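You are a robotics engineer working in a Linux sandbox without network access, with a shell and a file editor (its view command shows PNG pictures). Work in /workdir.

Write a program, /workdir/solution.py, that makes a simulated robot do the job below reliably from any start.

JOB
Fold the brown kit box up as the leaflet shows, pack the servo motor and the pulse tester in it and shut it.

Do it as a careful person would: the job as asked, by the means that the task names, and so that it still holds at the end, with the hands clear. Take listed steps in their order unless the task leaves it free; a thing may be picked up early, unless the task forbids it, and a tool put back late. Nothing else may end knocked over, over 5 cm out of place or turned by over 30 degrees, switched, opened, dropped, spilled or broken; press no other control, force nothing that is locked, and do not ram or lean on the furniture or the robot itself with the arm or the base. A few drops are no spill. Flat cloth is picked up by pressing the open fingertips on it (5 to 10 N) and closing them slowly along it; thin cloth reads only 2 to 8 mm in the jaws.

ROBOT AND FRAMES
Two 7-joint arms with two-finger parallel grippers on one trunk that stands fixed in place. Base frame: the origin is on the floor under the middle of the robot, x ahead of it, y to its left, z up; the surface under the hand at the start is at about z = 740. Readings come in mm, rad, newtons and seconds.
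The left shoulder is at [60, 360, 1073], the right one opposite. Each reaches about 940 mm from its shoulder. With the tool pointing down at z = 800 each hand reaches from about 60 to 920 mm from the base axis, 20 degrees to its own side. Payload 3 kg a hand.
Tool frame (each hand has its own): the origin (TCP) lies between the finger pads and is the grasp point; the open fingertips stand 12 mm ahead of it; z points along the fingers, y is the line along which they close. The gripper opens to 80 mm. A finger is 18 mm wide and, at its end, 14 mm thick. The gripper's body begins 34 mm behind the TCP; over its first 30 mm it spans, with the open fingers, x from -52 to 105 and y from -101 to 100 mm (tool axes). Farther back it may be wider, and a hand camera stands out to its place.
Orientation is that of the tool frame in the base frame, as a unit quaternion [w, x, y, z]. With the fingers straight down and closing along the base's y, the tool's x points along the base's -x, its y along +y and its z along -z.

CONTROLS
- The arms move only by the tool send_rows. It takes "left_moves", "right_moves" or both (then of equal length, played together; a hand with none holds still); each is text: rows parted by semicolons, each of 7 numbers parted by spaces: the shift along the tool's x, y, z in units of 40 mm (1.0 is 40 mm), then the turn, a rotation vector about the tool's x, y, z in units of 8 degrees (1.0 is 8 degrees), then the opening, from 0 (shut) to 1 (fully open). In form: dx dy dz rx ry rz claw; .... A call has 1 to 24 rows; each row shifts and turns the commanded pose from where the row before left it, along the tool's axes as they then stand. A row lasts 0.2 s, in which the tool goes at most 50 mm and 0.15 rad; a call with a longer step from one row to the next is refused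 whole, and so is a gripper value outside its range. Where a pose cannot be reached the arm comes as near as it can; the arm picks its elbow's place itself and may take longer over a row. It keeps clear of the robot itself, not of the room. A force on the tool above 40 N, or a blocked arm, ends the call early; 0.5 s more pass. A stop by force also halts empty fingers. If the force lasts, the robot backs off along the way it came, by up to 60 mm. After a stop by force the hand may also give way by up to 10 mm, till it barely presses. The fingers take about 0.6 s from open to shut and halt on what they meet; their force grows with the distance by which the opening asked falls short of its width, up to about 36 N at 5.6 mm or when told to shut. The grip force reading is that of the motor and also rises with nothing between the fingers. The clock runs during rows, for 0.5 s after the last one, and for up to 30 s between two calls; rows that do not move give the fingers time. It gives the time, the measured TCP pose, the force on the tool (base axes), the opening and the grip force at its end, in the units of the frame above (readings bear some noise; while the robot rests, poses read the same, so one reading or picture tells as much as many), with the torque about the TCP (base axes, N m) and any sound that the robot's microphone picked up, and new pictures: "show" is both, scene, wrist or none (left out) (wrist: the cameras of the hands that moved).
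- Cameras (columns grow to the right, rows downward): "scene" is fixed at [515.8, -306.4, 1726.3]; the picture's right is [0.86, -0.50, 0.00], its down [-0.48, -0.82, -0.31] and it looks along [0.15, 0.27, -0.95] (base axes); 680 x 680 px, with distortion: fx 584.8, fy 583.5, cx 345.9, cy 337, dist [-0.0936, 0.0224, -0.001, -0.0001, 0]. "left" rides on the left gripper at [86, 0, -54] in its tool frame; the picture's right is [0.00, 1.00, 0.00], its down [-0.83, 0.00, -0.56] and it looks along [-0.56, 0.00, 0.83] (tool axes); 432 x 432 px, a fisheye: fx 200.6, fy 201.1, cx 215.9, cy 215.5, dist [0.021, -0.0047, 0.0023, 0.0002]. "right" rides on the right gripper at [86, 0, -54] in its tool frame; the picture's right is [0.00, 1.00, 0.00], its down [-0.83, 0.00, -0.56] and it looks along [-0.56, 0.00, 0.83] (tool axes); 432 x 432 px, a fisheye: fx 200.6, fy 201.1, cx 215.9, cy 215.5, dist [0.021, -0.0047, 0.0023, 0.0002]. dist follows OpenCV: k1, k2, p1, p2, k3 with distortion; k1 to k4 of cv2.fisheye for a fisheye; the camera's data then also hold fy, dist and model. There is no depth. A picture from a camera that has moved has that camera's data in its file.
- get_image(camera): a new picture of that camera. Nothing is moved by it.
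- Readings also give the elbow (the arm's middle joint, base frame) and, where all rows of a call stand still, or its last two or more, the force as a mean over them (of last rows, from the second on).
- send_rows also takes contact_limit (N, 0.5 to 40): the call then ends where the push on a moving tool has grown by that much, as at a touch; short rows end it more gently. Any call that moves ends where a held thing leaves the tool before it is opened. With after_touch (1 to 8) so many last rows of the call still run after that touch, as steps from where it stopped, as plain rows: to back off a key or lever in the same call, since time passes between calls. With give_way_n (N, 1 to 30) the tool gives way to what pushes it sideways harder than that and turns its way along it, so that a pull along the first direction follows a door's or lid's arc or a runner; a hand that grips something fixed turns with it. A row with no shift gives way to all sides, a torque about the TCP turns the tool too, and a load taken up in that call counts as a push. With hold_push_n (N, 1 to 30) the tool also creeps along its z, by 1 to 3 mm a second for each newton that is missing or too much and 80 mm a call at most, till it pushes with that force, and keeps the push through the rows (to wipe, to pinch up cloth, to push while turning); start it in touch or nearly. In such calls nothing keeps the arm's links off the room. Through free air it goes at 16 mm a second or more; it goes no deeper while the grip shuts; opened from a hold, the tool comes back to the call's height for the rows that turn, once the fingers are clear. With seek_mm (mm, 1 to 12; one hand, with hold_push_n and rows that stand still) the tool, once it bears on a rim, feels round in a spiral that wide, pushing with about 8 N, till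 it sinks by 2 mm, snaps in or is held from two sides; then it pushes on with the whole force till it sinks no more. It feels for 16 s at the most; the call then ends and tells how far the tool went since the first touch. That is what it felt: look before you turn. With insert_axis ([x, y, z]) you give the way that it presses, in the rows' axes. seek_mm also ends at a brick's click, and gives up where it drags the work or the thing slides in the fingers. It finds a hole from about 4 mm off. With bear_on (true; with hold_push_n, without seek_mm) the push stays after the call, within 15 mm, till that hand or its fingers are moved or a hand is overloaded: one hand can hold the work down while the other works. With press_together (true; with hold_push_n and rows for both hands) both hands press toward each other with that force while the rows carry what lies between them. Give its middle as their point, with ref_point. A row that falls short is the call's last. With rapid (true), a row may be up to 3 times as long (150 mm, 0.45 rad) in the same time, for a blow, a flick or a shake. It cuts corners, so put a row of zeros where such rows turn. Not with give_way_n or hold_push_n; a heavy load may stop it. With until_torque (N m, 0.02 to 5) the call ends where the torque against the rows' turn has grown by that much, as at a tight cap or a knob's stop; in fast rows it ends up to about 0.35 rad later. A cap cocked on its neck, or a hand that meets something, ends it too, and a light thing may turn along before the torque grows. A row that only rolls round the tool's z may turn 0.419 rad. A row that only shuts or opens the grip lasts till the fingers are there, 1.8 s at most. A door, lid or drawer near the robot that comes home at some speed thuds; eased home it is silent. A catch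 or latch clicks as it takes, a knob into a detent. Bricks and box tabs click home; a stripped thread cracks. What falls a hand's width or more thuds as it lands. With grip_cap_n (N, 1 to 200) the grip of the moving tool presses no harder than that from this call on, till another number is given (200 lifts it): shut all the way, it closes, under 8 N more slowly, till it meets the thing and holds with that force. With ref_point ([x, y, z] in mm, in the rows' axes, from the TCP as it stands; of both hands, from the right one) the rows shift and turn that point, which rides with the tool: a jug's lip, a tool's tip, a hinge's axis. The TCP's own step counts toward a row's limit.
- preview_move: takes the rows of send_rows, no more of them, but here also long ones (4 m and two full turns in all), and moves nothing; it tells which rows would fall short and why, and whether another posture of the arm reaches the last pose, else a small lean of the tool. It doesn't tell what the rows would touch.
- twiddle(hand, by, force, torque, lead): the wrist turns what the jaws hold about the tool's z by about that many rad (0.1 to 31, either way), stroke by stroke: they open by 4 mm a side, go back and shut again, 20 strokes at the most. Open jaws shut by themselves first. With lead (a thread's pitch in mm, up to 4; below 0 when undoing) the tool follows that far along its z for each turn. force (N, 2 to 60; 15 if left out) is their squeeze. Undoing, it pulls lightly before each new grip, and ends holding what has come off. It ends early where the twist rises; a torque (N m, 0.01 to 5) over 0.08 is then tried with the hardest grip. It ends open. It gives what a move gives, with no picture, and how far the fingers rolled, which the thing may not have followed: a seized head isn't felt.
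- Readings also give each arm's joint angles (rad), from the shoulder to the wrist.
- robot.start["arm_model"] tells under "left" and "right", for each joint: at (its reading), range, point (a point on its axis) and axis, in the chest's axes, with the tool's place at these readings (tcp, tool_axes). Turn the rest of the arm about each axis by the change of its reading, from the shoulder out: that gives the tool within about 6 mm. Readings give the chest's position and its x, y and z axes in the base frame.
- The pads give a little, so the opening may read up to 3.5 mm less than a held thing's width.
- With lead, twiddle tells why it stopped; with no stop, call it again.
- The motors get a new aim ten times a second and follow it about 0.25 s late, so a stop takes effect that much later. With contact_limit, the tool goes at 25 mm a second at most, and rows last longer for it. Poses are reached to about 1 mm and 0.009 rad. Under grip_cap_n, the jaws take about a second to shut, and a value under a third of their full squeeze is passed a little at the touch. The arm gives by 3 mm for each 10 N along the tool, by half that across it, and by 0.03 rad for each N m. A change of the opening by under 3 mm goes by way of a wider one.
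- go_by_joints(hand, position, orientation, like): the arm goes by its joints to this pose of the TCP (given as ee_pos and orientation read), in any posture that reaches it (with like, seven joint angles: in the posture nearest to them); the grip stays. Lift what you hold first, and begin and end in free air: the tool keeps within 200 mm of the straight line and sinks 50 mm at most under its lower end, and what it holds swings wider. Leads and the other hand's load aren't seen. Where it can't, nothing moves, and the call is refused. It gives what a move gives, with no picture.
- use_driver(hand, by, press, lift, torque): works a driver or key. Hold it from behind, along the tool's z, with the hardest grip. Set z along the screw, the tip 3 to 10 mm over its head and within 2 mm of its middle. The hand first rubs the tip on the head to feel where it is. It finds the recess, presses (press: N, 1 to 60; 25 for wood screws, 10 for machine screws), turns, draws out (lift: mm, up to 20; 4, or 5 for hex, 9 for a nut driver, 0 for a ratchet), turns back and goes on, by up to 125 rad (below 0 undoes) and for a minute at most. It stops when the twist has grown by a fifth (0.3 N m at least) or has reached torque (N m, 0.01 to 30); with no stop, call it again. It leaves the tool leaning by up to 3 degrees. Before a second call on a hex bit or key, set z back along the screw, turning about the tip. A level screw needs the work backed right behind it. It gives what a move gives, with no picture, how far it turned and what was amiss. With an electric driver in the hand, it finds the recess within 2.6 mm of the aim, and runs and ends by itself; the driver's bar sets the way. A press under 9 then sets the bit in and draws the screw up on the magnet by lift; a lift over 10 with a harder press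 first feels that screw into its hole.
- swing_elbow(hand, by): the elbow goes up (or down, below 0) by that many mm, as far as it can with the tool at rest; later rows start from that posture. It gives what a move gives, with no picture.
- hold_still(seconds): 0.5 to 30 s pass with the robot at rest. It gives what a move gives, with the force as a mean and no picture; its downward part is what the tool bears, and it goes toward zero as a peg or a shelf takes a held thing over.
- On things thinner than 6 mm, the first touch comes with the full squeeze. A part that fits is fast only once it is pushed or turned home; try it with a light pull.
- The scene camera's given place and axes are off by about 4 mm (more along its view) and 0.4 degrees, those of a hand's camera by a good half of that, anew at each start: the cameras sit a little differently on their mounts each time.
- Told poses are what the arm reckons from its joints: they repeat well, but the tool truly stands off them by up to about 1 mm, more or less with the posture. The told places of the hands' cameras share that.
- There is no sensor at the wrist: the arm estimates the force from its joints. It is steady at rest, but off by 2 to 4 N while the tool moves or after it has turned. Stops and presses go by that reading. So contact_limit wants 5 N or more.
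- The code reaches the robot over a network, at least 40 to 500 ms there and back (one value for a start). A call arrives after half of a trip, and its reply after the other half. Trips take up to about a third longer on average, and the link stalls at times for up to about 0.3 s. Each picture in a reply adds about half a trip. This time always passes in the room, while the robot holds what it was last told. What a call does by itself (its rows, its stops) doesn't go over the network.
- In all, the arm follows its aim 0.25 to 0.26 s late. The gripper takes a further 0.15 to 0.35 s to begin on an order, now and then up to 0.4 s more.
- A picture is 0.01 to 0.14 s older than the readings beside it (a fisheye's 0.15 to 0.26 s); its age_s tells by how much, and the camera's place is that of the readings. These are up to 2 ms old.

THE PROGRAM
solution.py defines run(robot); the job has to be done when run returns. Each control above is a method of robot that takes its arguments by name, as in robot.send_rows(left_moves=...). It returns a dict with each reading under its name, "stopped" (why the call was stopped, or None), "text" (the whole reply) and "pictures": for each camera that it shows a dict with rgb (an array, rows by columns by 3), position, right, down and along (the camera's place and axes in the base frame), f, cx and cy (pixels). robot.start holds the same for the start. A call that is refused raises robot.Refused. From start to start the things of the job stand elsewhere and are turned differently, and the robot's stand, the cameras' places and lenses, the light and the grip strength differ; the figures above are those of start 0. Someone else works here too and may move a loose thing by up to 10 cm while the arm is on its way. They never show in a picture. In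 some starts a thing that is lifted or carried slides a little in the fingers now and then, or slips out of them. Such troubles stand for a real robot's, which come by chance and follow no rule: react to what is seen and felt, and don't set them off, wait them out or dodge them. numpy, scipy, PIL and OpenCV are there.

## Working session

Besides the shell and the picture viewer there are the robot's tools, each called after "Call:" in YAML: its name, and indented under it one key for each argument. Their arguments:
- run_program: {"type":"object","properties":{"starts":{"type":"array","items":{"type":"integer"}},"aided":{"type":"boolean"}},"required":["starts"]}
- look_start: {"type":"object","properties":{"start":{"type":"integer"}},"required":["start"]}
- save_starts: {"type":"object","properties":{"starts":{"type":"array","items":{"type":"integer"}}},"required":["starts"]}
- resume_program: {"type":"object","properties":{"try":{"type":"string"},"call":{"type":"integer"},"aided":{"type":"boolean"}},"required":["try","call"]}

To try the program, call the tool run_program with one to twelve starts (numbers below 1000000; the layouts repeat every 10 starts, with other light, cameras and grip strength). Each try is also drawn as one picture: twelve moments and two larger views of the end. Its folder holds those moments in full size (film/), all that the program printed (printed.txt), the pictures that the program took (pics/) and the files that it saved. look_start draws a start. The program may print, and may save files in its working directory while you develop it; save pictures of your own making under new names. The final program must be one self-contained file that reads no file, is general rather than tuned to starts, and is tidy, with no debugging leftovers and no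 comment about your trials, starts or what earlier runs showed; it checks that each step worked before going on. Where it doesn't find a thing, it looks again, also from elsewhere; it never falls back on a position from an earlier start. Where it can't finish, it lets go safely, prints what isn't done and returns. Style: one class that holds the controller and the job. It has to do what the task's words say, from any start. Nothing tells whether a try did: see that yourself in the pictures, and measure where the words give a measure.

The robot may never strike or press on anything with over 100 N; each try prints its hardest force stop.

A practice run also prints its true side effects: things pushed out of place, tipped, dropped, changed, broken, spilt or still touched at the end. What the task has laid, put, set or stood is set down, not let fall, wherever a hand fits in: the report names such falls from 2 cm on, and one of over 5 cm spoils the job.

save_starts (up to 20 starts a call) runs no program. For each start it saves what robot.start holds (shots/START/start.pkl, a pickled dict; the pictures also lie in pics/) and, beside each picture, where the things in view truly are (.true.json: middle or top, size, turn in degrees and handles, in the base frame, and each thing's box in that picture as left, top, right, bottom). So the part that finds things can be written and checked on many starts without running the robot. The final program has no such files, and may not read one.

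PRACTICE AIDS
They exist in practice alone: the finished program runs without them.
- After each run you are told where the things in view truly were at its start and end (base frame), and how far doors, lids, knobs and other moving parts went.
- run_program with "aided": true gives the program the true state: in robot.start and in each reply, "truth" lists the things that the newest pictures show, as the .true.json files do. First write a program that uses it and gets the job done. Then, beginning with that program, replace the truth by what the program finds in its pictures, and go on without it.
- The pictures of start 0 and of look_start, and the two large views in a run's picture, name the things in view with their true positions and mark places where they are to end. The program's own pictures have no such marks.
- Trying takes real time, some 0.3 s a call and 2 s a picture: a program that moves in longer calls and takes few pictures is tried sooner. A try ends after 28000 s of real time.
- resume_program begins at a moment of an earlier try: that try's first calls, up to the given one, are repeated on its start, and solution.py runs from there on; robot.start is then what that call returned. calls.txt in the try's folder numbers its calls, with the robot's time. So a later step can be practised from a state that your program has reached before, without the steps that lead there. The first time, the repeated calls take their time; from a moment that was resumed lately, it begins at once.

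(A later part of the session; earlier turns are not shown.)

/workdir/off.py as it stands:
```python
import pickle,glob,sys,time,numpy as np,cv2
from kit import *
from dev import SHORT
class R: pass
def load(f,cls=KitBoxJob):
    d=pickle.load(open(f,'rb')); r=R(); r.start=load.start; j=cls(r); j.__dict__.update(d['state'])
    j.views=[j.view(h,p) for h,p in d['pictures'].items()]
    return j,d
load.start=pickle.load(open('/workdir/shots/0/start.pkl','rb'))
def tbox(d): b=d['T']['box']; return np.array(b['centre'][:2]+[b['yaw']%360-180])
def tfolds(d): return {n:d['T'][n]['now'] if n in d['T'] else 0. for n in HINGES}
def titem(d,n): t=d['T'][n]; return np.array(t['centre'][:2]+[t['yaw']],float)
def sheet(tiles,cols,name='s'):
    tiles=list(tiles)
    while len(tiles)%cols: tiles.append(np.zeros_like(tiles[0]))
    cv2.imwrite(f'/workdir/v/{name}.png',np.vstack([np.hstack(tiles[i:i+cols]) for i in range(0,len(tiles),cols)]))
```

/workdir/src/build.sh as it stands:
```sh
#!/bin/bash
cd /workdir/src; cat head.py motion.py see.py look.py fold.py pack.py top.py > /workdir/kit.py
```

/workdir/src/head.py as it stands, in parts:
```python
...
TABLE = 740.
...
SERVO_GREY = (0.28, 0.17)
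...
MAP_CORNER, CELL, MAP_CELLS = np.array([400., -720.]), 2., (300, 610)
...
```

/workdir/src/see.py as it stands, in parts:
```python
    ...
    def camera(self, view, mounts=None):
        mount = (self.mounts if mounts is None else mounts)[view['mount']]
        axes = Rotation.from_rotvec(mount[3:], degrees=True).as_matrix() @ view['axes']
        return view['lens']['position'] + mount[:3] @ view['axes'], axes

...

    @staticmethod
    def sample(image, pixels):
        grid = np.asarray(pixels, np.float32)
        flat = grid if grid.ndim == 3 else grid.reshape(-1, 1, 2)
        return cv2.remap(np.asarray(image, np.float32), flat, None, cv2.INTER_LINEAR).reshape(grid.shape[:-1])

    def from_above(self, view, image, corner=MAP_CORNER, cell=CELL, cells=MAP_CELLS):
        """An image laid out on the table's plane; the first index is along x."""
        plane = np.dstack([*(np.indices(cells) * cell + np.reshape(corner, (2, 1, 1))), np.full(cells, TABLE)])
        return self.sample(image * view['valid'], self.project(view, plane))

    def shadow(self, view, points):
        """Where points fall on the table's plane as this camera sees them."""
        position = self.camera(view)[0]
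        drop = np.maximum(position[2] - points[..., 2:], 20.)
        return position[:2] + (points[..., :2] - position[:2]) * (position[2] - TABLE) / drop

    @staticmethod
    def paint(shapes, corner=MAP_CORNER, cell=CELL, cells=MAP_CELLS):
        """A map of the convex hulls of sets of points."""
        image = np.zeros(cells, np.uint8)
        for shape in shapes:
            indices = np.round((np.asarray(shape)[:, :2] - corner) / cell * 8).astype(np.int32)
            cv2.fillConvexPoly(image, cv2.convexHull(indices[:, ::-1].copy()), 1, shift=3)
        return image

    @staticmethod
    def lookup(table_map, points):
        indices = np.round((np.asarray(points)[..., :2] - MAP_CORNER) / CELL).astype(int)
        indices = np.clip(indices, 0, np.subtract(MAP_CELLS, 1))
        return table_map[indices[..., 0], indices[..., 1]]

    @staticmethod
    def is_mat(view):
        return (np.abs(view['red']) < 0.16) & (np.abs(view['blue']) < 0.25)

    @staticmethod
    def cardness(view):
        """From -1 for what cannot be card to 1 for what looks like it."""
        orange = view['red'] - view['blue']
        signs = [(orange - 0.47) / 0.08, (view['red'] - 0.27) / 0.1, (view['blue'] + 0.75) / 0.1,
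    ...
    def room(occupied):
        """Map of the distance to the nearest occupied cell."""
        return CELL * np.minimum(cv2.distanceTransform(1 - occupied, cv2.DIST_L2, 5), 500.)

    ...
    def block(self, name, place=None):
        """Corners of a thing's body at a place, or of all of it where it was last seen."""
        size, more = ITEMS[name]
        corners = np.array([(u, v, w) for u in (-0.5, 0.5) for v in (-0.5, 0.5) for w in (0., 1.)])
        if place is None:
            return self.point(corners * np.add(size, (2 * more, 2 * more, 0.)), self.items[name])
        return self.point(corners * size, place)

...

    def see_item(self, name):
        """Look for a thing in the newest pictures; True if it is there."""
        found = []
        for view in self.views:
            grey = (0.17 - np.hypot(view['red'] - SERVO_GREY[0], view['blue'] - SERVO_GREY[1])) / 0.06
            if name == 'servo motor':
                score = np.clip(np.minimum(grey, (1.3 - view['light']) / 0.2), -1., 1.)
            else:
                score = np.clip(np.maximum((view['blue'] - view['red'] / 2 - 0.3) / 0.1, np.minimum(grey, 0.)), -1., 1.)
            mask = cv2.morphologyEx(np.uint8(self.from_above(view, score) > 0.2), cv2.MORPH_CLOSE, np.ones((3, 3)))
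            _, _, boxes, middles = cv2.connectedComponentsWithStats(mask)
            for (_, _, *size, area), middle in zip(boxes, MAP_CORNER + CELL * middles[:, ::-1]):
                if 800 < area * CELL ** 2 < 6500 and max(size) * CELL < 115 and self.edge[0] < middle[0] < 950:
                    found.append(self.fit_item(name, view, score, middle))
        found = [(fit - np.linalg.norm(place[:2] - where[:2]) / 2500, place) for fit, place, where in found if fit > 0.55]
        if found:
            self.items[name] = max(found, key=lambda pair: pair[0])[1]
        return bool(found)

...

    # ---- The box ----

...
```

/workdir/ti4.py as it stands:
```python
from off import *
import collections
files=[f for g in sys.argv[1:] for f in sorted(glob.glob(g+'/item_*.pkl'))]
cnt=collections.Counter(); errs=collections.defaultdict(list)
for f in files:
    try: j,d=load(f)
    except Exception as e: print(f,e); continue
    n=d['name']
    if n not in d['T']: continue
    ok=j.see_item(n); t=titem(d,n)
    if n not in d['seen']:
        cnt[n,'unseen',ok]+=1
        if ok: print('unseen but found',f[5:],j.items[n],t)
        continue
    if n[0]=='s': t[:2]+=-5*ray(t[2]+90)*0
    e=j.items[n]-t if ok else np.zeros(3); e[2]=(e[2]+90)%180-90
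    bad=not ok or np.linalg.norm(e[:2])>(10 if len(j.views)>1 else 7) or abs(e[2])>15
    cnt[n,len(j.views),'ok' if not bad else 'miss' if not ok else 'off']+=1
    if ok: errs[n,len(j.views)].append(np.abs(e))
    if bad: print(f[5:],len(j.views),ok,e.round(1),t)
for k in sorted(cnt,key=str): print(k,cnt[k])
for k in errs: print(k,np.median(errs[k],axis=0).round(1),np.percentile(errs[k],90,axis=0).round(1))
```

View /workdir/v/s.png

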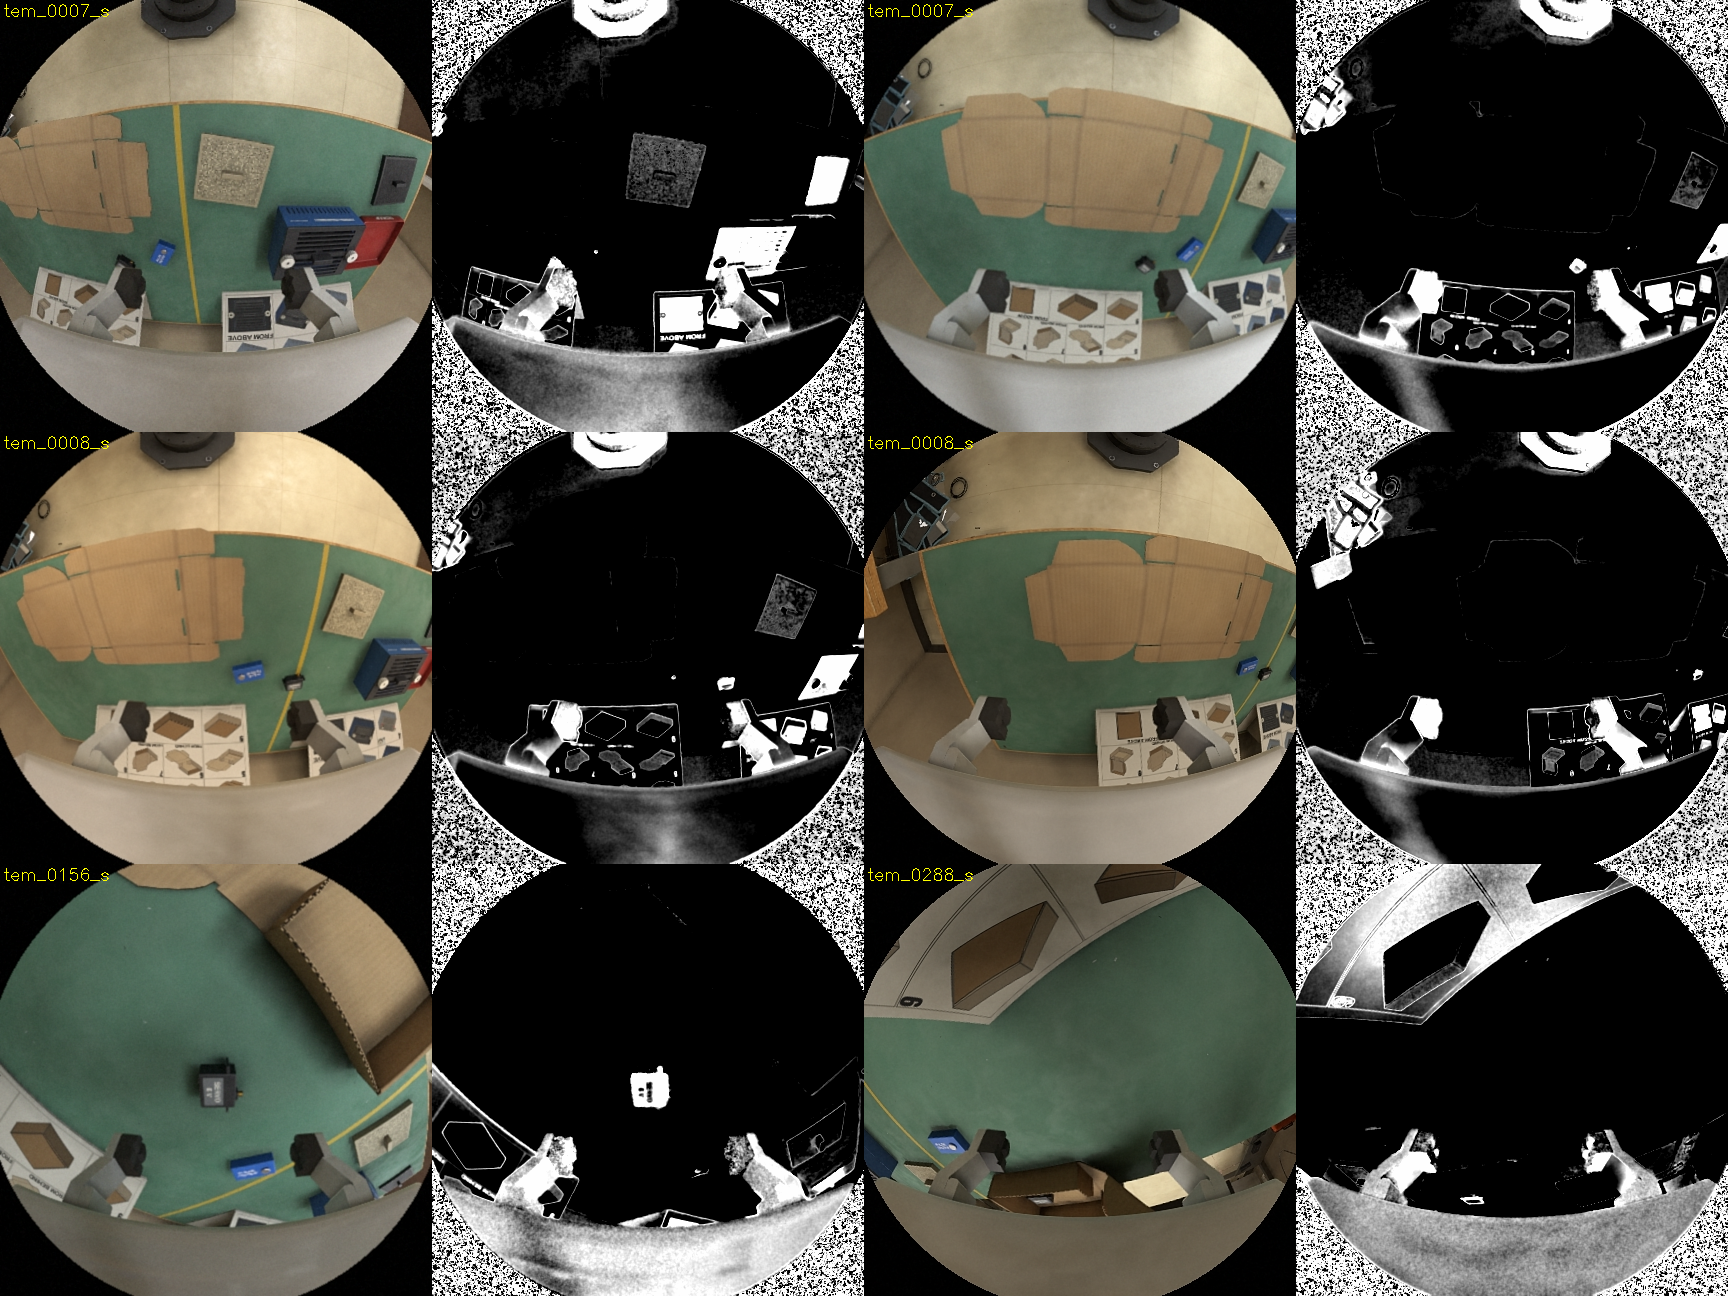

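```bash
cd /workdir; python3 - <<'E'
import re
p='src/see.py'; s=open(p).read()
old=s[s.index("    def see_item(self, name):"):s.index("    # ---- The box ----")]
new='''    @staticmethod
    def colour_score(name, view):
        """From -1 to 1 for how much each pixel looks like a thing, with the holes left by its label closed."""
        grey = (0.17 - np.hypot(view['red'] - SERVO_GREY[0], view['blue'] - SERVO_GREY[1])) / 0.06
        if name == 'servo motor':
            score = np.minimum(grey, (1.3 - view['light']) / 0.2)
        else:
            score = np.maximum((view['blue'] - view['red'] / 2 - 0.3) / 0.1, np.minimum(grey, 0.))
        _, labels, boxes, _ = cv2.connectedComponentsWithStats(np.uint8(score < 0.5), connectivity=4)
        return np.where((labels > 0) & (boxes[labels, cv2.CC_STAT_AREA] < 500), 1., np.clip(score, -1., 1.))

    def see_item(self, name):
        """Look for a thing in the newest pictures; True if it is there."""
        found = []
        for view in self.views:
            score = self.colour_score(name, view)
            mask = cv2.morphologyEx(np.uint8(self.from_above(view, score) > 0.2), cv2.MORPH_CLOSE, np.ones((3, 3)))
            _, _, boxes, middles = cv2.connectedComponentsWithStats(mask)
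            for (_, _, *size, area), middle in zip(boxes, MAP_CORNER + CELL * middles[:, ::-1]):
                if 800 < area * CELL ** 2 < 6500 and max(size) * CELL < 115 and self.edge[0] < middle[0] < 960:
                    overlap, place = self.fit_item(name, view, score, middle)
                    if overlap > 0.55 and self.lies_free(name, view, place):
                        found.append((overlap - np.linalg.norm(place[:2] - self.camera(view)[0][:2]) / 2500, place))
        if found:
            self.items[name] = max(found, key=lambda pair: pair[0])[1]
        return bool(found)

    def fit_item(self, name, view, score, middle):
        """Match a thing's outline to a blob; gives the overlap and the place."""
        corner, cells, slack = middle - 75., (151, 151), 14
        patch = self.from_above(view, score, corner, 1., cells)
        position = self.camera(view)[0]
        place = np.append(middle + (position[:2] - middle) * 9 / (position[2] - TABLE), 0.)
        for yaws in (np.arange(0., 180., 6.), np.arange(-5., 5.1, 1.)):
            matches = []
            for yaw in place[2] + yaws:
                shape = self.shadow(view, self.block(name, (*place[:2], yaw)))
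                outline = self.paint([shape], corner, 1., cells)[slack:-slack, slack:-slack].astype(np.float32)
                _, best, _, (j, i) = cv2.minMaxLoc(cv2.matchTemplate(patch, outline, cv2.TM_CCORR))
                matches.append((best, yaw, i, j, outline))
            _, yaw, i, j, outline = max(matches, key=lambda match: match[0])
            place = np.array([place[0] + 0.92 * (i - slack), place[1] + 0.92 * (j - slack), yaw])
        blob = patch[i:i + len(outline), j:j + len(outline)] > 0.2
        return np.sum(blob & (outline > 0)) / np.sum(blob | (outline > 0)), place

    def lies_free(self, name, view, place):
        """Whether mat or card shows round a thing, as it does not round a drawing on the leaflet."""
        outline = self.paint([self.shadow(view, self.block(name, place))])
        ring = np.abs(self.room(outline) - 13) < 5
        ground = self.from_above(view, self.is_mat(view) | (view['red'] - view['blue'] > 0.47))
        return ground[ring].sum() > 0.6 * self.from_above(view, 1.)[ring].sum()

'''
s=s.replace(old,new); open(p,'w').write(s)
E
src/build.sh; time python3 ti4.py 'runs/03[3-9]*' 'runs/040*' | tail -60
```

```text
034_start2/item_0007_s.pkl 2 False [0. 0. 0.] [893. -98.  45.]
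035_start2/item_0007_s.pkl 2 False [0. 0. 0.] [893. -98.  45.]
035_start8/item_0008_s.pkl 2 False [0. 0. 0.] [846. 310. 101.]
038_start2/item_0007_s.pkl 2 False [0. 0. 0.] [893. -98.  45.]
038_start2/item_0141_s.pkl 2 False [0. 0. 0.] [893. -98.  45.]
038_start2/item_0192_s.pkl 2 False [0. 0. 0.] [893. -98.  45.]
038_start2/item_0243_s.pkl 2 False [0. 0. 0.] [893. -98.  45.]
038_start8/item_0008_s.pkl 2 False [0. 0. 0.] [846. 310. 101.]
038_start8/item_0168_s.pkl 2 False [0. 0. 0.] [846. 310. 101.]
038_start8/item_0241_s.pkl 2 False [0. 0. 0.] [846. 310. 101.]
038_start8/item_0269_s.pkl 2 True [18.2  3.1 87. ] [846. 310. 101.]
040_start22/item_0007_s.pkl 2 False [0. 0. 0.] [893. -98.  45.]
040_start22/item_0138_s.pkl 2 False [0. 0. 0.] [893. -98.  45.]
040_start22/item_0156_s.pkl 1 True [  6.1   1.7 -81. ] [ 778. -134.   45.]
040_start24/item_0288_s.pkl 1 False [0. 0. 0.] [573.  -9. -93.]
040_start26/item_0020_s.pkl 2 True [-0.2 -2.6 17. ] [731. 130. -49.]
040_start26/item_0194_s.pkl 2 True [ 1.1 -2.7 17. ] [731. 130. -49.]
040_start26/item_0243_s.pkl 2 True [ 0.6 -2.7 17. ] [731. 130. -49.]
('pulse tester', 1, 'ok') 26
('pulse tester', 2, 'ok') 83
('servo motor', 1, 'miss') 1
('servo motor', 1, 'off') 1
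('servo motor', 1, 'ok') 31
('servo motor', 2, 'miss') 12
('servo motor', 2, 'off') 4
('servo motor', 2, 'ok') 93
('pulse tester', 2) [2. 1. 1.] [3.  5.2 2. ]
('servo motor', 2) [3.7 2.7 3. ] [ 6.7  5.1 13. ]
('servo motor', 1) [2.4 3.1 1. ] [5.8 4.9 3. ]
('pulse tester', 1) [1.9 1.3 0. ] [2.9 2.2 1. ]
real	0m42.648s
user	0m42.928s
sys	0m1.089s
```

```bash
cd /workdir; cat > ti5.py <<'E'
from off import *
tiles=[]
for f in sys.argv[2:]:
    j,d=load(f); n=d['name']; ok=j.see_item(n); t=titem(d,n); v=j.views[0]
    c=t[:2]-50
    sc=j.from_above(v,j.colour_score(n,v),c,0.333,(300,300))
    rgb=np.dstack([j.from_above(v,v['lens']['rgb'][...,k].astype(np.float32),c,0.333,(300,300)) for k in(2,1,0)])
    a=np.uint8(np.clip(rgb*1.5,0,255)).copy(); b=cv2.cvtColor(np.uint8(127*(sc+1)),cv2.COLOR_GRAY2BGR)
    for pl,col in((j.items[n],(0,0,255)),(t,(255,0,0))):
        sh=j.shadow(v,j.block(n,pl)); h=cv2.convexHull(np.int32((sh-c)[:,::-1]*3))
        cv2.polylines(b,[h],True,col,1)
    print(f,j.items[n],t)
    tiles+=[a,b]
sheet(tiles,int(sys.argv[1]))
E
python3 - <<'E'
import glob,pickle
fs=[f for f in sorted(glob.glob('/workdir/runs/0[34]*/item_*_s.pkl')) if len(pickle.load(open(f,'rb'))['pictures'])==1]
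print(len(fs)); open('/tmp/close_s.txt','w').write(' '.join(f for f in fs if 'start24/item_03' not in f and 'start24/item_029' not in f and 'item_0288' not in f))
E
python3 ti5.py 6 runs/040_start22/item_0156_s.pkl $(cat /tmp/close_s.txt | tr ' ' '\n' | tail -11)
```

```text
33
runs/040_start22/item_0156_s.pkl [ 784.1 -132.3  144. ] [ 778. -134.   45.]
/workdir/runs/040_start22/item_0156_s.pkl [ 784.1 -132.3  144. ] [ 778. -134.   45.]
/workdir/runs/040_start22/item_0257_s.pkl [718.2 -32.9  49. ] [717. -27.  46.]
/workdir/runs/040_start24/item_0010_s.pkl [618.3  96.3 130. ] [620.  98. -50.]
/workdir/runs/040_start24/item_0275_s.pkl [645.2 133.3 132. ] [646. 135. -51.]
/workdir/runs/040_start25/item_0272_s.pkl [805.1 131.8  87. ] [801. 134.  85.]
/workdir/runs/040_start26/item_0010_s.pkl [602.7   1.5 131. ] [603.   4. -48.]
/workdir/runs/040_start26/item_0259_s.pkl [731.2 126.3 132. ] [731. 130. -49.]
/workdir/runs/040_start27/item_0011_s.pkl [737.2 216.5 172. ] [734. 214. 170.]
/workdir/runs/040_start27/item_0257_s.pkl [745.7 258.1 173. ] [743. 255. 170.]
/workdir/runs/040_start29/item_0011_s.pkl [677.1  31.1   7. ] [ 677.   26. -173.]
/workdir/runs/040_start29/item_0256_s.pkl [678.5 135.1   7. ] [ 677.  130. -174.]
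```

View /workdir/v/s.png

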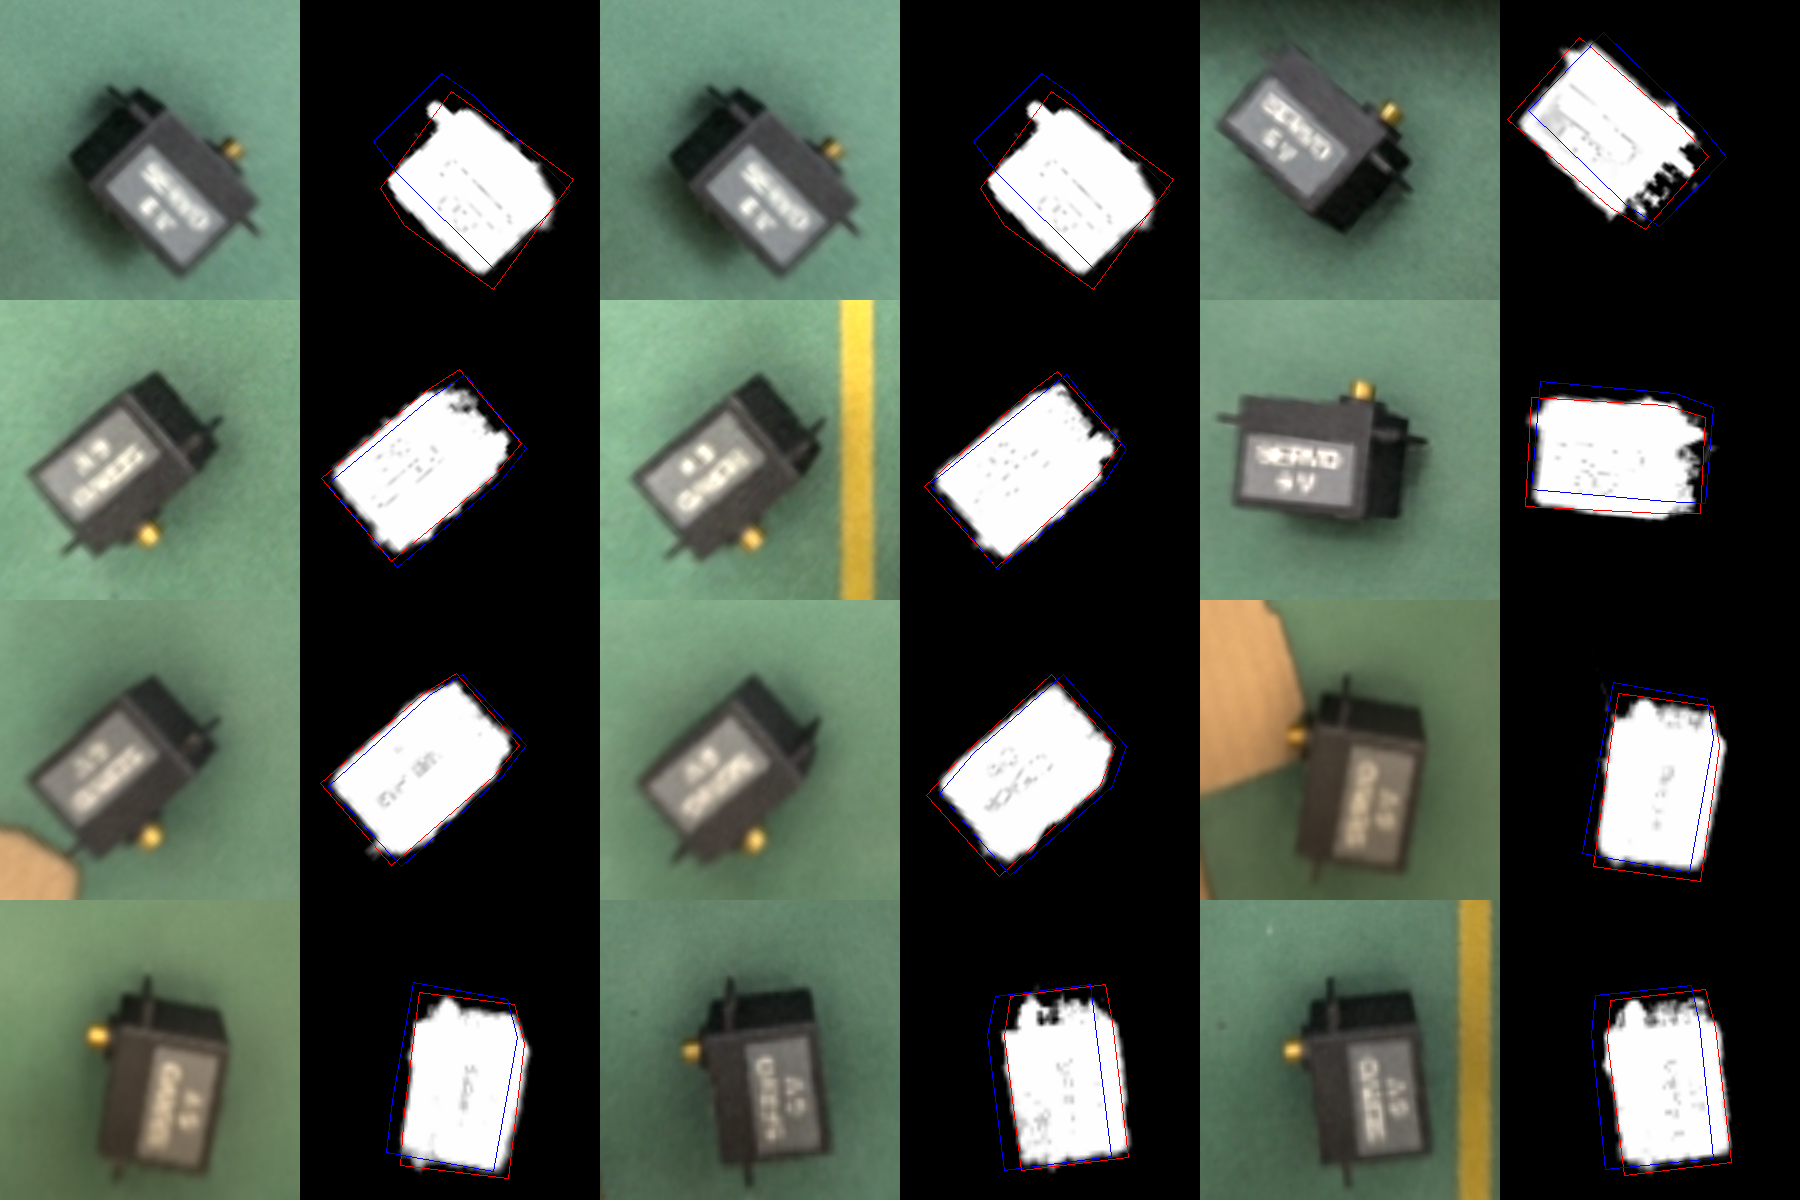

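```bash
cd /workdir; python3 - <<'E'
p='src/see.py'; s=open(p).read()
s=s.replace("""            score = np.minimum(grey, (1.3 - view['light']) / 0.2)
""","""            black = np.minimum((0.3 - view['light']) / 0.08, grey + 3)
            score = np.maximum(np.minimum(grey, (1.3 - view['light']) / 0.2), black)
""")
open(p,'w').write(s)
E
src/build.sh; time python3 ti4.py 'runs/03[3-9]*' 'runs/040*' | tail -60
```

```text
034_start2/item_0007_s.pkl 2 False [0. 0. 0.] [893. -98.  45.]
035_start2/item_0007_s.pkl 2 False [0. 0. 0.] [893. -98.  45.]
035_start8/item_0008_s.pkl 2 True [15.6  2.6 87. ] [846. 310. 101.]
038_start2/item_0007_s.pkl 2 False [0. 0. 0.] [893. -98.  45.]
038_start2/item_0141_s.pkl 2 False [0. 0. 0.] [893. -98.  45.]
038_start2/item_0192_s.pkl 2 False [0. 0. 0.] [893. -98.  45.]
038_start2/item_0243_s.pkl 2 False [0. 0. 0.] [893. -98.  45.]
038_start8/item_0008_s.pkl 2 True [14.9  2.9 87. ] [846. 310. 101.]
038_start8/item_0168_s.pkl 2 True [ 6.3  0.7 16. ] [846. 310. 101.]
040_start22/item_0007_s.pkl 2 False [0. 0. 0.] [893. -98.  45.]
040_start22/item_0138_s.pkl 2 False [0. 0. 0.] [893. -98.  45.]
040_start24/item_0288_s.pkl 1 False [0. 0. 0.] [573.  -9. -93.]
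040_start25/item_0282_s.pkl 2 False [0. 0. 0.] [595. -24.  87.]
040_start26/item_0020_s.pkl 2 True [ 0.3 -2.7 17. ] [731. 130. -49.]
('pulse tester', 1, 'ok') 26
('pulse tester', 2, 'ok') 83
('servo motor', 1, 'miss') 1
('servo motor', 1, 'ok') 32
('servo motor', 2, 'miss') 9
('servo motor', 2, 'off') 4
('servo motor', 2, 'ok') 96
('pulse tester', 2) [2. 1. 1.] [3.  5.2 2. ]
('servo motor', 2) [3.2 2.5 3. ] [ 5.7  4.6 10. ]
('servo motor', 1) [2.5 2.4 1. ] [4.8 4.2 2. ]
('pulse tester', 1) [1.9 1.3 0. ] [2.9 2.2 1. ]
real	0m40.952s
user	0m41.105s
sys	0m1.203s
```

```bash
cd /workdir; cat > ti3.py <<'E'
from off import *
tiles=[]
for f in sys.argv[2:]:
    j,d=load(f)
    for view in j.views:
        im=view['lens']['rgb'][:,:,::-1].copy()
        score=j.colour_score(d['name'],view)*view['valid']
        cv2.putText(im,f[-14:-4],(3,16),0,0.55,(0,255,255),1); tiles.append(im)
        tiles.append(cv2.cvtColor(np.uint8(127*(score+1)),cv2.COLOR_GRAY2BGR))
sheet(tiles,int(sys.argv[1]))
E
python3 ti3.py 4 runs/040_start25/item_0282_s.pkl runs/040_start26/item_02[6-9]*_s.pkl
```

```text
(no output)
```

View /workdir/v/s.png

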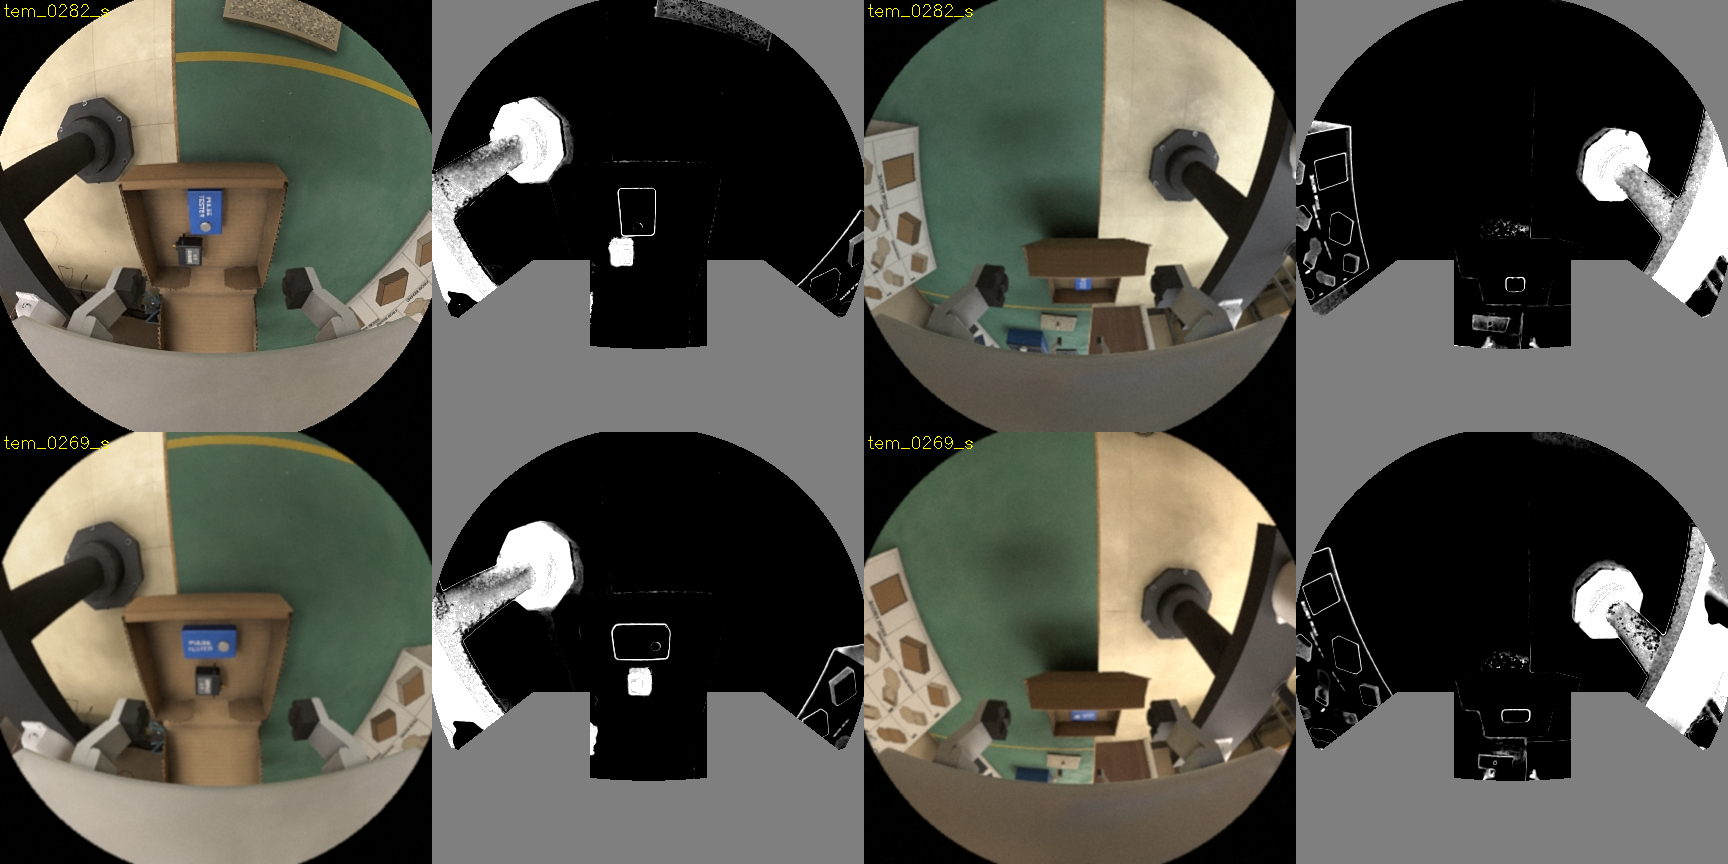

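```bash
cd /workdir; python3 - <<'E'
p='src/see.py'; s=open(p).read()
s=s.replace("""        return np.where((labels > 0) & (boxes[labels, cv2.CC_STAT_AREA] < 500), 1., np.clip(score, -1., 1.))
""","""        label = (labels > 0) & (boxes[labels, cv2.CC_STAT_AREA] < 500) & (grey > -1.5)
        return cv2.morphologyEx(np.where(label, 1., np.clip(score, -1., 1.)), cv2.MORPH_OPEN, np.ones((3, 3)))
""")
s=s.replace("with the holes left by its label closed.","its label included.")
open(p,'w').write(s)
E
src/build.sh; time python3 ti4.py 'runs/03[3-9]*' 'runs/040*' | tail -60
```

```text
034_start2/item_0007_s.pkl 2 False [0. 0. 0.] [893. -98.  45.]
035_start2/item_0007_s.pkl 2 False [0. 0. 0.] [893. -98.  45.]
035_start8/item_0008_s.pkl 2 False [0. 0. 0.] [846. 310. 101.]
038_start2/item_0007_s.pkl 2 False [0. 0. 0.] [893. -98.  45.]
038_start2/item_0141_s.pkl 2 False [0. 0. 0.] [893. -98.  45.]
038_start2/item_0192_s.pkl 2 False [0. 0. 0.] [893. -98.  45.]
038_start2/item_0243_s.pkl 2 False [0. 0. 0.] [893. -98.  45.]
038_start8/item_0008_s.pkl 2 False [0. 0. 0.] [846. 310. 101.]
038_start8/item_0241_s.pkl 2 False [0. 0. 0.] [846. 310. 101.]
038_start8/item_0269_s.pkl 2 True [ 6.5  0.9 18. ] [846. 310. 101.]
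040_start22/item_0007_s.pkl 2 False [0. 0. 0.] [893. -98.  45.]
040_start22/item_0138_s.pkl 2 False [0. 0. 0.] [893. -98.  45.]
040_start24/item_0288_s.pkl 1 False [0. 0. 0.] [573.  -9. -93.]
040_start26/item_0020_s.pkl 2 True [ 0.3 -2.7 17. ] [731. 130. -49.]
040_start26/item_0194_s.pkl 2 True [ 0.8 -2.7 17. ] [731. 130. -49.]
('pulse tester', 1, 'ok') 26
('pulse tester', 2, 'ok') 83
('servo motor', 1, 'miss') 1
('servo motor', 1, 'ok') 32
('servo motor', 2, 'miss') 11
('servo motor', 2, 'off') 3
('servo motor', 2, 'ok') 95
('pulse tester', 2) [2. 1. 1.] [3.  5.1 2. ]
('servo motor', 2) [3.  2.7 3. ] [ 5.9  4.6 13.3]
('servo motor', 1) [2.3 2.5 1. ] [4.8 4.3 2.9]
('pulse tester', 1) [1.9 1.3 0. ] [2.9 2.2 1. ]
real	0m51.673s
user	0m51.975s
sys	0m1.288s
```

```bash
cd /workdir; for s in 21 22 24 25 26 27 29; do echo "#### $s"; grep -E '^(===|==|ERR|While)' runs/040_start$s/log.txt | sed -e 's/=== step \([0-9]*\) at call [0-9]*: /\n\1 /' -e 's/ [a-z]*:[+-][0-9]*?//g' -e 's/ [nf]fe:-[0-9]//g' | tr '\n' ' ' | sed -e 's/  / /g' -e 's/ERR//g' | cut -c1-1500; echo; done
```

```text
#### 21
 1 fold the far side == bring the box to the edge == set the servo motor aside == set the pulse tester aside  [ 0.8 -0.2 0.3]   [ 2. -0.  0.2]   [ 1.6 -0.5 0.4]  2 fold the near side  [2. 0.7 0.1]  3 fold the back ears  [ 2. -0.5 0.1]  4 fold the front ears  [ 2.3 -0.5 0.1]  5 raise the front wall  [ 2. -0.6 0.1] wt:+10 iw:-11  6 lock the front wall  [ 1.3 -0.9 0.3] iw:-4  7 hand the servo motor over 8 hand the pulse tester over 9 raise the back wall == bring the box to the edge == set the servo motor aside == set the pulse tester aside  [ 1.3 -1.  0.1] iw:-4  [ 2.2 -0.  0.2] iw:-6  [ 1.9 -1.2 0.2] iw:-5  10 lay the lid down  [ 1.6 -0.3 -0.5] iw:-5  11 fold the far wing  [ 2. -1.4 0.1] iw:-5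  12 fold the near wing == bring the box to the edge == set the servo motor aside == set the pulse tester aside  [ 1.9 -1.3 0.1] iw:-5  [ 2.2 -0.5 -0.1] iw:-7  [ 2.3 -1.2 -0.4] iw:-7  13 fold the flap  [ 2.2 -1.1 0.2] iw:-7  14 raise the back wall  [ 1.9 -0.7 -0.6] iw:-7  15 pack the servo motor  [ 1.7 -0.8 -0.4] iw:-7  16 pack the pulse tester  [ 1.8 -1. -0.5] iw:-7  17 shut the box == raise the back wall  [ 1.5 -0.8 -0.7] fbe:-6 iw:-7  18 push the box onto the table  [ 1.8 -0.7 0.2] fbe:-6 iw:-7 

#### 22
 1 fold the far side == bring the box to the edge == set the pulse tester aside == set the servo motor aside  [ 0.1 -1. -0.6]   [ 0.8 -0.2 -0.1]   [ 0.8 -0.8 -0.1]  2 fold the near side  [ 0.2 -0.1 0.3]  3 fold the back ears  [ 0.3 -0.2 0.3]  4 fold the front ears  [ 0.4 -0.1 -0.7]  5 raise the front wall  [ 1.2 -0.1 -0.8] wt:+7 iw:-9  6 lock the front wall  [ 1.4 -0.5 -0.1] wt:-19 iw:-6  7 hand the servo motor over 8 hand the pulse tester over 9 raise the back wall == bring the box to the edge == set the servo motor aside == set the pulse tester aside  [ 1.2 -0.7 -0.1] wt:-19 iw:-6  [ 1.3 -0.8 -0.2] wt:-17 iw:-7  [ 1.3 -1.7 -0.2] wt:-17 iw:-7  10 lay the lid down  [ 1.2 -1.3 0.2] wt:-17 iw:-7  11 fold the far wing  [ 2. -0.5 -0.8] wt:-17 iw:-7  12 fold the near wing  [ 1.8 -1.2 -0.5] wt:-17 iw:-7  13 fold the flap  [ 2.2 -1.2 -0.4] wt:-17 iw:-7  14 raise the back wall  [ 0.7 -1.1 -0.1] wt:-17 iw:-7  15 pack the servo motor  [ 0.6 -0.9 -0.1] wt:-17 iw:-7  16 pack the pulse tester  [ 0.6 -1.5 -0.1] wt:-17 iw:-7  17 shut the box == raise the back wall  [ 0.7 -1.4 -0.1] wt:-17 iw:-7 lid:-4  18 push the box onto the table  [ 0.8 -1.3 -0.5] wt:-17 iw:-7 

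#### 24
 1 fold the far side == bring the box to the edge == set the servo motor aside == set the pulse tester aside  [ 1.8 -1.  0.1]   [1.7 0.1 0.1]   [ 1.7 0.5 -0.1]  2 fold the near side  [ 1.8 0.5 -0.4]  3 fold the back ears  [ 1.4 0.6 -0.4]  4 fold the front ears  [ 1.2 -0.2 -0.5]  5 raise the front wall  [ 1.6 0.1 -0.5] wt:+6 iw:-10  6 lock the front wall  [ 1.8 0.6 -0.1]  7 hand the servo motor over 8 hand the pulse tester over 9 raise the back wall == bring the box to the edge == set the servo motor aside == set the pulse tester aside  [ 2. -0.1 -0.2]  [1.7 0.6 0.4]  [ 2. -1.4 -0.5]  10 lay the lid down  [ 1.6 -0.3 -0.4]  11 fold the far wing  [ 2.1 -1.1 -0.3]  12 fold the near wing == bring the box to the edge == set the servo motor aside == set the pulse tester aside  [ 2.1 -1.2 -0.4] lid:+4  [ 1.7 -0.3 0.1] iw:-4 lid:+4  [ 1.8 -0.2 -0.4] iw:-4 lid:+5  13 fold the flap  [ 2.2 -0.8 0.1] iw:-4 lid:+5  14 raise the back wall  [ 2.7 -1.2 0. ] iw:-4  15 pack the servo motor  [ 2.5 -1.1 0. ] iw:-4 While trying to pack the servo motor: the servo motor cannot be reached  [ 2.4 -1.1 0.1] iw:-4  16 pack the pulse tester  [ 2.3 -1.  0.1] iw:-4  17 shut the box == raise the back wall  [ 1.2 -0.6 -0.1] iw:-4 lid:-4  18 push the box onto the table  [ 1.9 -1.6 0.1] iw:-4 

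#### 25
 1 fold the far side == bring the box to the edge == set the pulse tester aside == set the servo motor aside  [ 0.6 -0.6 -0.5]   [ 0.8 -0.1 -0.1]   [ 0.9 -0.6 -0.2]  2 fold the near side  [-0.1 0.3 -0.4]  3 fold the back ears  [-0. -0.2 -0.5]  4 fold the front ears  [ 0.9 -0.2 -0.5]  5 raise the front wall  [ 0.9 0.2 -0.5] wt:+9 iw:-9  6 lock the front wall  [ 0.6 -0.3 -0.4] wt:-11 iw:-14  7 hand the servo motor over 8 hand the pulse tester over 9 raise the back wall == bring the box to the edge == set the pulse tester aside == set the servo motor aside  [ 0.9 -0. -0.4] wt:-11 iw:-14  [ 0.5 -0.1 0. ] wt:-9 iw:-15  [ 0.9 -1. -0.1] wt:-10 iw:-14  10 lay the lid down  [ 0.7 -0.3 0.1] wt:-10 iw:-14  11 fold the far wing  [ 1.1 -0.3 -0.6] wt:-9 iw:-14  12 fold the near wing == bring the box to the edge == set the pulse tester aside == set the servo motor aside  [ 1. -0.3 -0.6] wt:-9 iw:-14  [ 1.3 -0.8 -0. ] wt:-8 iw:-16  [ 1.1 0.2 -0.7] wt:-8 iw:-16 lid:+4  13 fold the flap  [ 1.1 -0. -0.1] wt:-8 iw:-16 lid:+4  14 raise the back wall  [ 1.3 -1. -0.1] wt:-8 iw:-15  15 pack the pulse tester  [ 1.5 -1.1 -0.2] wt:-8 iw:-15  16 pack the servo motor  [ 1.2 -1. -0.2] wt:-8 iw:-15  17 shut the box == raise the back wall  [ 1.8 -0.8 -0.3] wt:-8 iw:-15 lid:-5  18 push the box onto the table  [ 0.9 -0.7 -0.7] wt:-8 iw:-15 

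#### 26
 1 fold the far side == bring the box to the edge == set the pulse tester aside == set the servo motor aside  [ 1.1 -1. -0.6]   [ 1.3 -0.7 -0.3]   [ 2. -1. 0.]  2 fold the near side  [ 0.8 -1.1 -0.1]  3 fold the back ears  [ 1.1 -0.9 -0. ]  4 fold the front ears  [ 1.9 -0.6 -0.2]  5 raise the front wall  [ 0.8 -1. -0. ] wt:+9 iw:-9  6 lock the front wall  [ 2.4 -1.2 -0.2] fw:+5 iw:-27  7 hand the servo motor over 8 hand the pulse tester over 9 raise the back wall == bring the box to the edge == set the pulse tester aside == set the servo motor aside  [ 2.6 -1.2 -0.2] fw:+5 iw:-27  [ 2.7 -1.2 -0.5] fw:+4 iw:-28  [ 2.5 -0.6 -0.2] fw:+4 iw:-28  10 lay the lid down  [ 2.3 -1.2 -0.1] iw:-28  11 fold the far wing  [ 2.1 -1.5 -0.6] iw:-28  12 fold the near wing == bring the box to the edge == set the pulse tester aside == set the servo motor aside  [ 2. -1.4 -0.7] iw:-28  [ 1.5 -1.5 -0.6] iw:-29 lid:+4  [ 1.8 -0.7 -0.4] iw:-29 lid:+4  13 fold the flap  [ 1.3 -0.9 0. ] iw:-29 lid:+4  14 raise the back wall  [ 1.4 -1.3 -0.9] iw:-29  15 pack the pulse tester  [ 1.4 -1.4 -0.9] iw:-29  16 pack the servo motor  [ 1.7 -1.2 -0.9] iw:-29  17 shut the box == raise the back wall  [ 2.3 -1.1 -0.4] iw:-29 lid:-4  18 push the box onto the table  [ 1.8 -1.3 -0.4] iw:-29 lid:-5 

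#### 27
 1 fold the far side == bring the box to the edge == set the servo motor aside == set the pulse tester aside  [-0.3 -0.8 0.1]   [-0.3 -0.2 -0.2]   [ 0.8 0.2 -0.3]  2 fold the near side  [0.1 0.1 0.1]  3 fold the back ears  [0. 0.4 0.1]  4 fold the front ears  [0.6 0.3 0.1]  5 raise the front wall  [0.3 0. 0.1]  6 lock the front wall  [ 0.3 -0.4 0.3] wt:-18 iw:-10  7 hand the servo motor over 8 hand the pulse tester over 9 raise the back wall == bring the box to the edge == set the servo motor aside == set the pulse tester aside  [ 0.6 -0.3 0.2] wt:-17 iw:-10  [ 0. -0.4 -0.3] wt:-16 iw:-11  [ 0.7 -0.5 -0.2] wt:-16 iw:-11 lid:-5  10 lay the lid down  [ 0.7 -1.3 -0.1] wt:-16 iw:-11  11 fold the far wing  [ 0.7 -0.8 0. ] wt:-16 iw:-11  12 fold the near wing == bring the box to the edge == set the servo motor aside == set the pulse tester aside  [ 0.7 -0.8 0.1] wt:-15 iw:-11  [ 0.5 -1.3 -0.5] wt:-13 iw:-13  [ 1.3 -0.9 -0.6] wt:-13 iw:-13  13 fold the flap  [ 0.4 -1.1 -0. ] wt:-13 iw:-13  14 raise the back wall  [ 0.4 -1.9 -0.6] wt:-14 iw:-13  15 pack the servo motor  [ 0.1 -2. -0.6] wt:-14 iw:-13  16 pack the pulse tester  [-0.1 -1.9 -0.5] wt:-14 iw:-13  17 shut the box == raise the back wall  [-0.2 -1.1 0.2] wt:-14 iw:-13 lid:-4  18 push the box onto the table  [ 0.7 -0.9 -0.4] fbe:-6 wt:-14 iw:-13 lid:-4 

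#### 29
 1 fold the far side == bring the box to the edge == set the servo motor aside == set the pulse tester aside  [ 1.6 0.1 -0. ]   [1.5 0.7 0.1]   [ 1.2 0.1 -0.3]  2 fold the near side  [ 1.6 -0.1 0.2]  3 fold the back ears  [1.5 0.2 0.2]  4 fold the front ears  [1.5 0.2 0.2]  5 raise the front wall  [1.3 0.2 0.2] wt:+8 iw:-9  6 lock the front wall  [ 1.5 -0.  0.4] wt:-16 iw:-11  7 hand the servo motor over 8 hand the pulse tester over 9 raise the back wall == bring the box to the edge == set the servo motor aside == set the pulse tester aside  [1.5 0.1 0.3] wt:-16 iw:-11  [ 1.9 0.3 -0.2] wt:-14 iw:-12  [ 2.3 -0. -0.3] wt:-14 iw:-12  10 lay the lid down  [ 2.  0.9 -0.1] wt:-14 iw:-12  11 fold the far wing  [ 1.6 -0.2 0.2] wt:-14 iw:-13  12 fold the near wing == bring the box to the edge == set the servo motor aside == set the pulse tester aside  [ 1.9 -0.2 0.1] wt:-14 iw:-13  [ 1.7 -0. -0.2] wt:-13 iw:-14  [1.6 0.2 0. ] wt:-12 iw:-14  13 fold the flap  [ 1.5 -0.3 -0.6] wt:-13 iw:-14  14 raise the back wall  [ 1.4 -0.5 -0.3] wt:-13 iw:-14  15 pack the servo motor  [ 1.3 -0.8 -0.3] wt:-13 iw:-14  16 pack the pulse tester  [ 1.4 -0.3 -0.3] wt:-13 iw:-14  17 shut the box == raise the back wall  [ 1.3 -0.5 -0.3] wt:-13 iw:-14 lid:-5  18 push the box onto the table  [ 1. -0.6 0.1] wt:-13 iw:-14 lid:-5 
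```

```bash
cd /workdir; grep -H -i 'heard' runs/040_*/log.txt runs/038_*/log.txt runs/039_*/log.txt | sed -e 's/runs.//' -e 's/.log.txt//' -e 's/ l\[[^]]*\]//' | cut -c1-200
```

```text
040_start21:  [141 t=324] lock_front>bear F[-1.  -1.1 29.6] o10 heard: click, click
040_start22:  [130 t=277] lock_front>grip F[ 6.5 -5.5 24.9] o10 cap2 heard: click, click
040_start24:  [166 t=377] lock_front>grip F[ 3.8  1.4 24.3] o10 cap2 heard: click, click
040_start25:  [148 t=328] lock_front>grip F[ 4.5  6.  17.9] o9 cap8 heard: click, click
040_start26:  [135 t=301] lock_front>grip F[ 4.4 -1.  21.2] o11 cap4 heard: click, click
040_start27:  [145 t=312] lock_front>bear F[ 3.9  2.9 27.5] o10 heard: click, click
040_start29:  [145 t=307] lock_front>grip F[ 6.6  1.7 25. ] o10 cap2 heard: click, click
038_start0:  [177 t=440] lock_front>bear F[ 4.5 -2.9 28. ] o10 heard: click, click
038_start2:  [133 t=286] lock_front>grip F[-0.8  0.7 26.6] o10 heard: click, click
038_start3:  [124 t=317] lock_front>grip F[ 2.6  1.6 26.6] o10 heard: click, click
038_start8:  [160 t=339] lock_front>bear F[ 1.   0.4 30.6] o10 heard: click, click
039_start0:  [126 t=318] lock_front>grip F[ 4.8 -3.6 23.6] o10 cap2 heard: click, click
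```

```bash
cd /workdir; cat runs/040_start26/printed.txt | tail -5; ls runs/040_start26/film | head -20
```

```text
00_0s.png
01_28s.png
02_63s.png
03_89s.png
04_115s.png
05_165s.png
06_209s.png
07_293s.png
08_368s.png
09_455s.png
10_633s.png
11_668s.png
```

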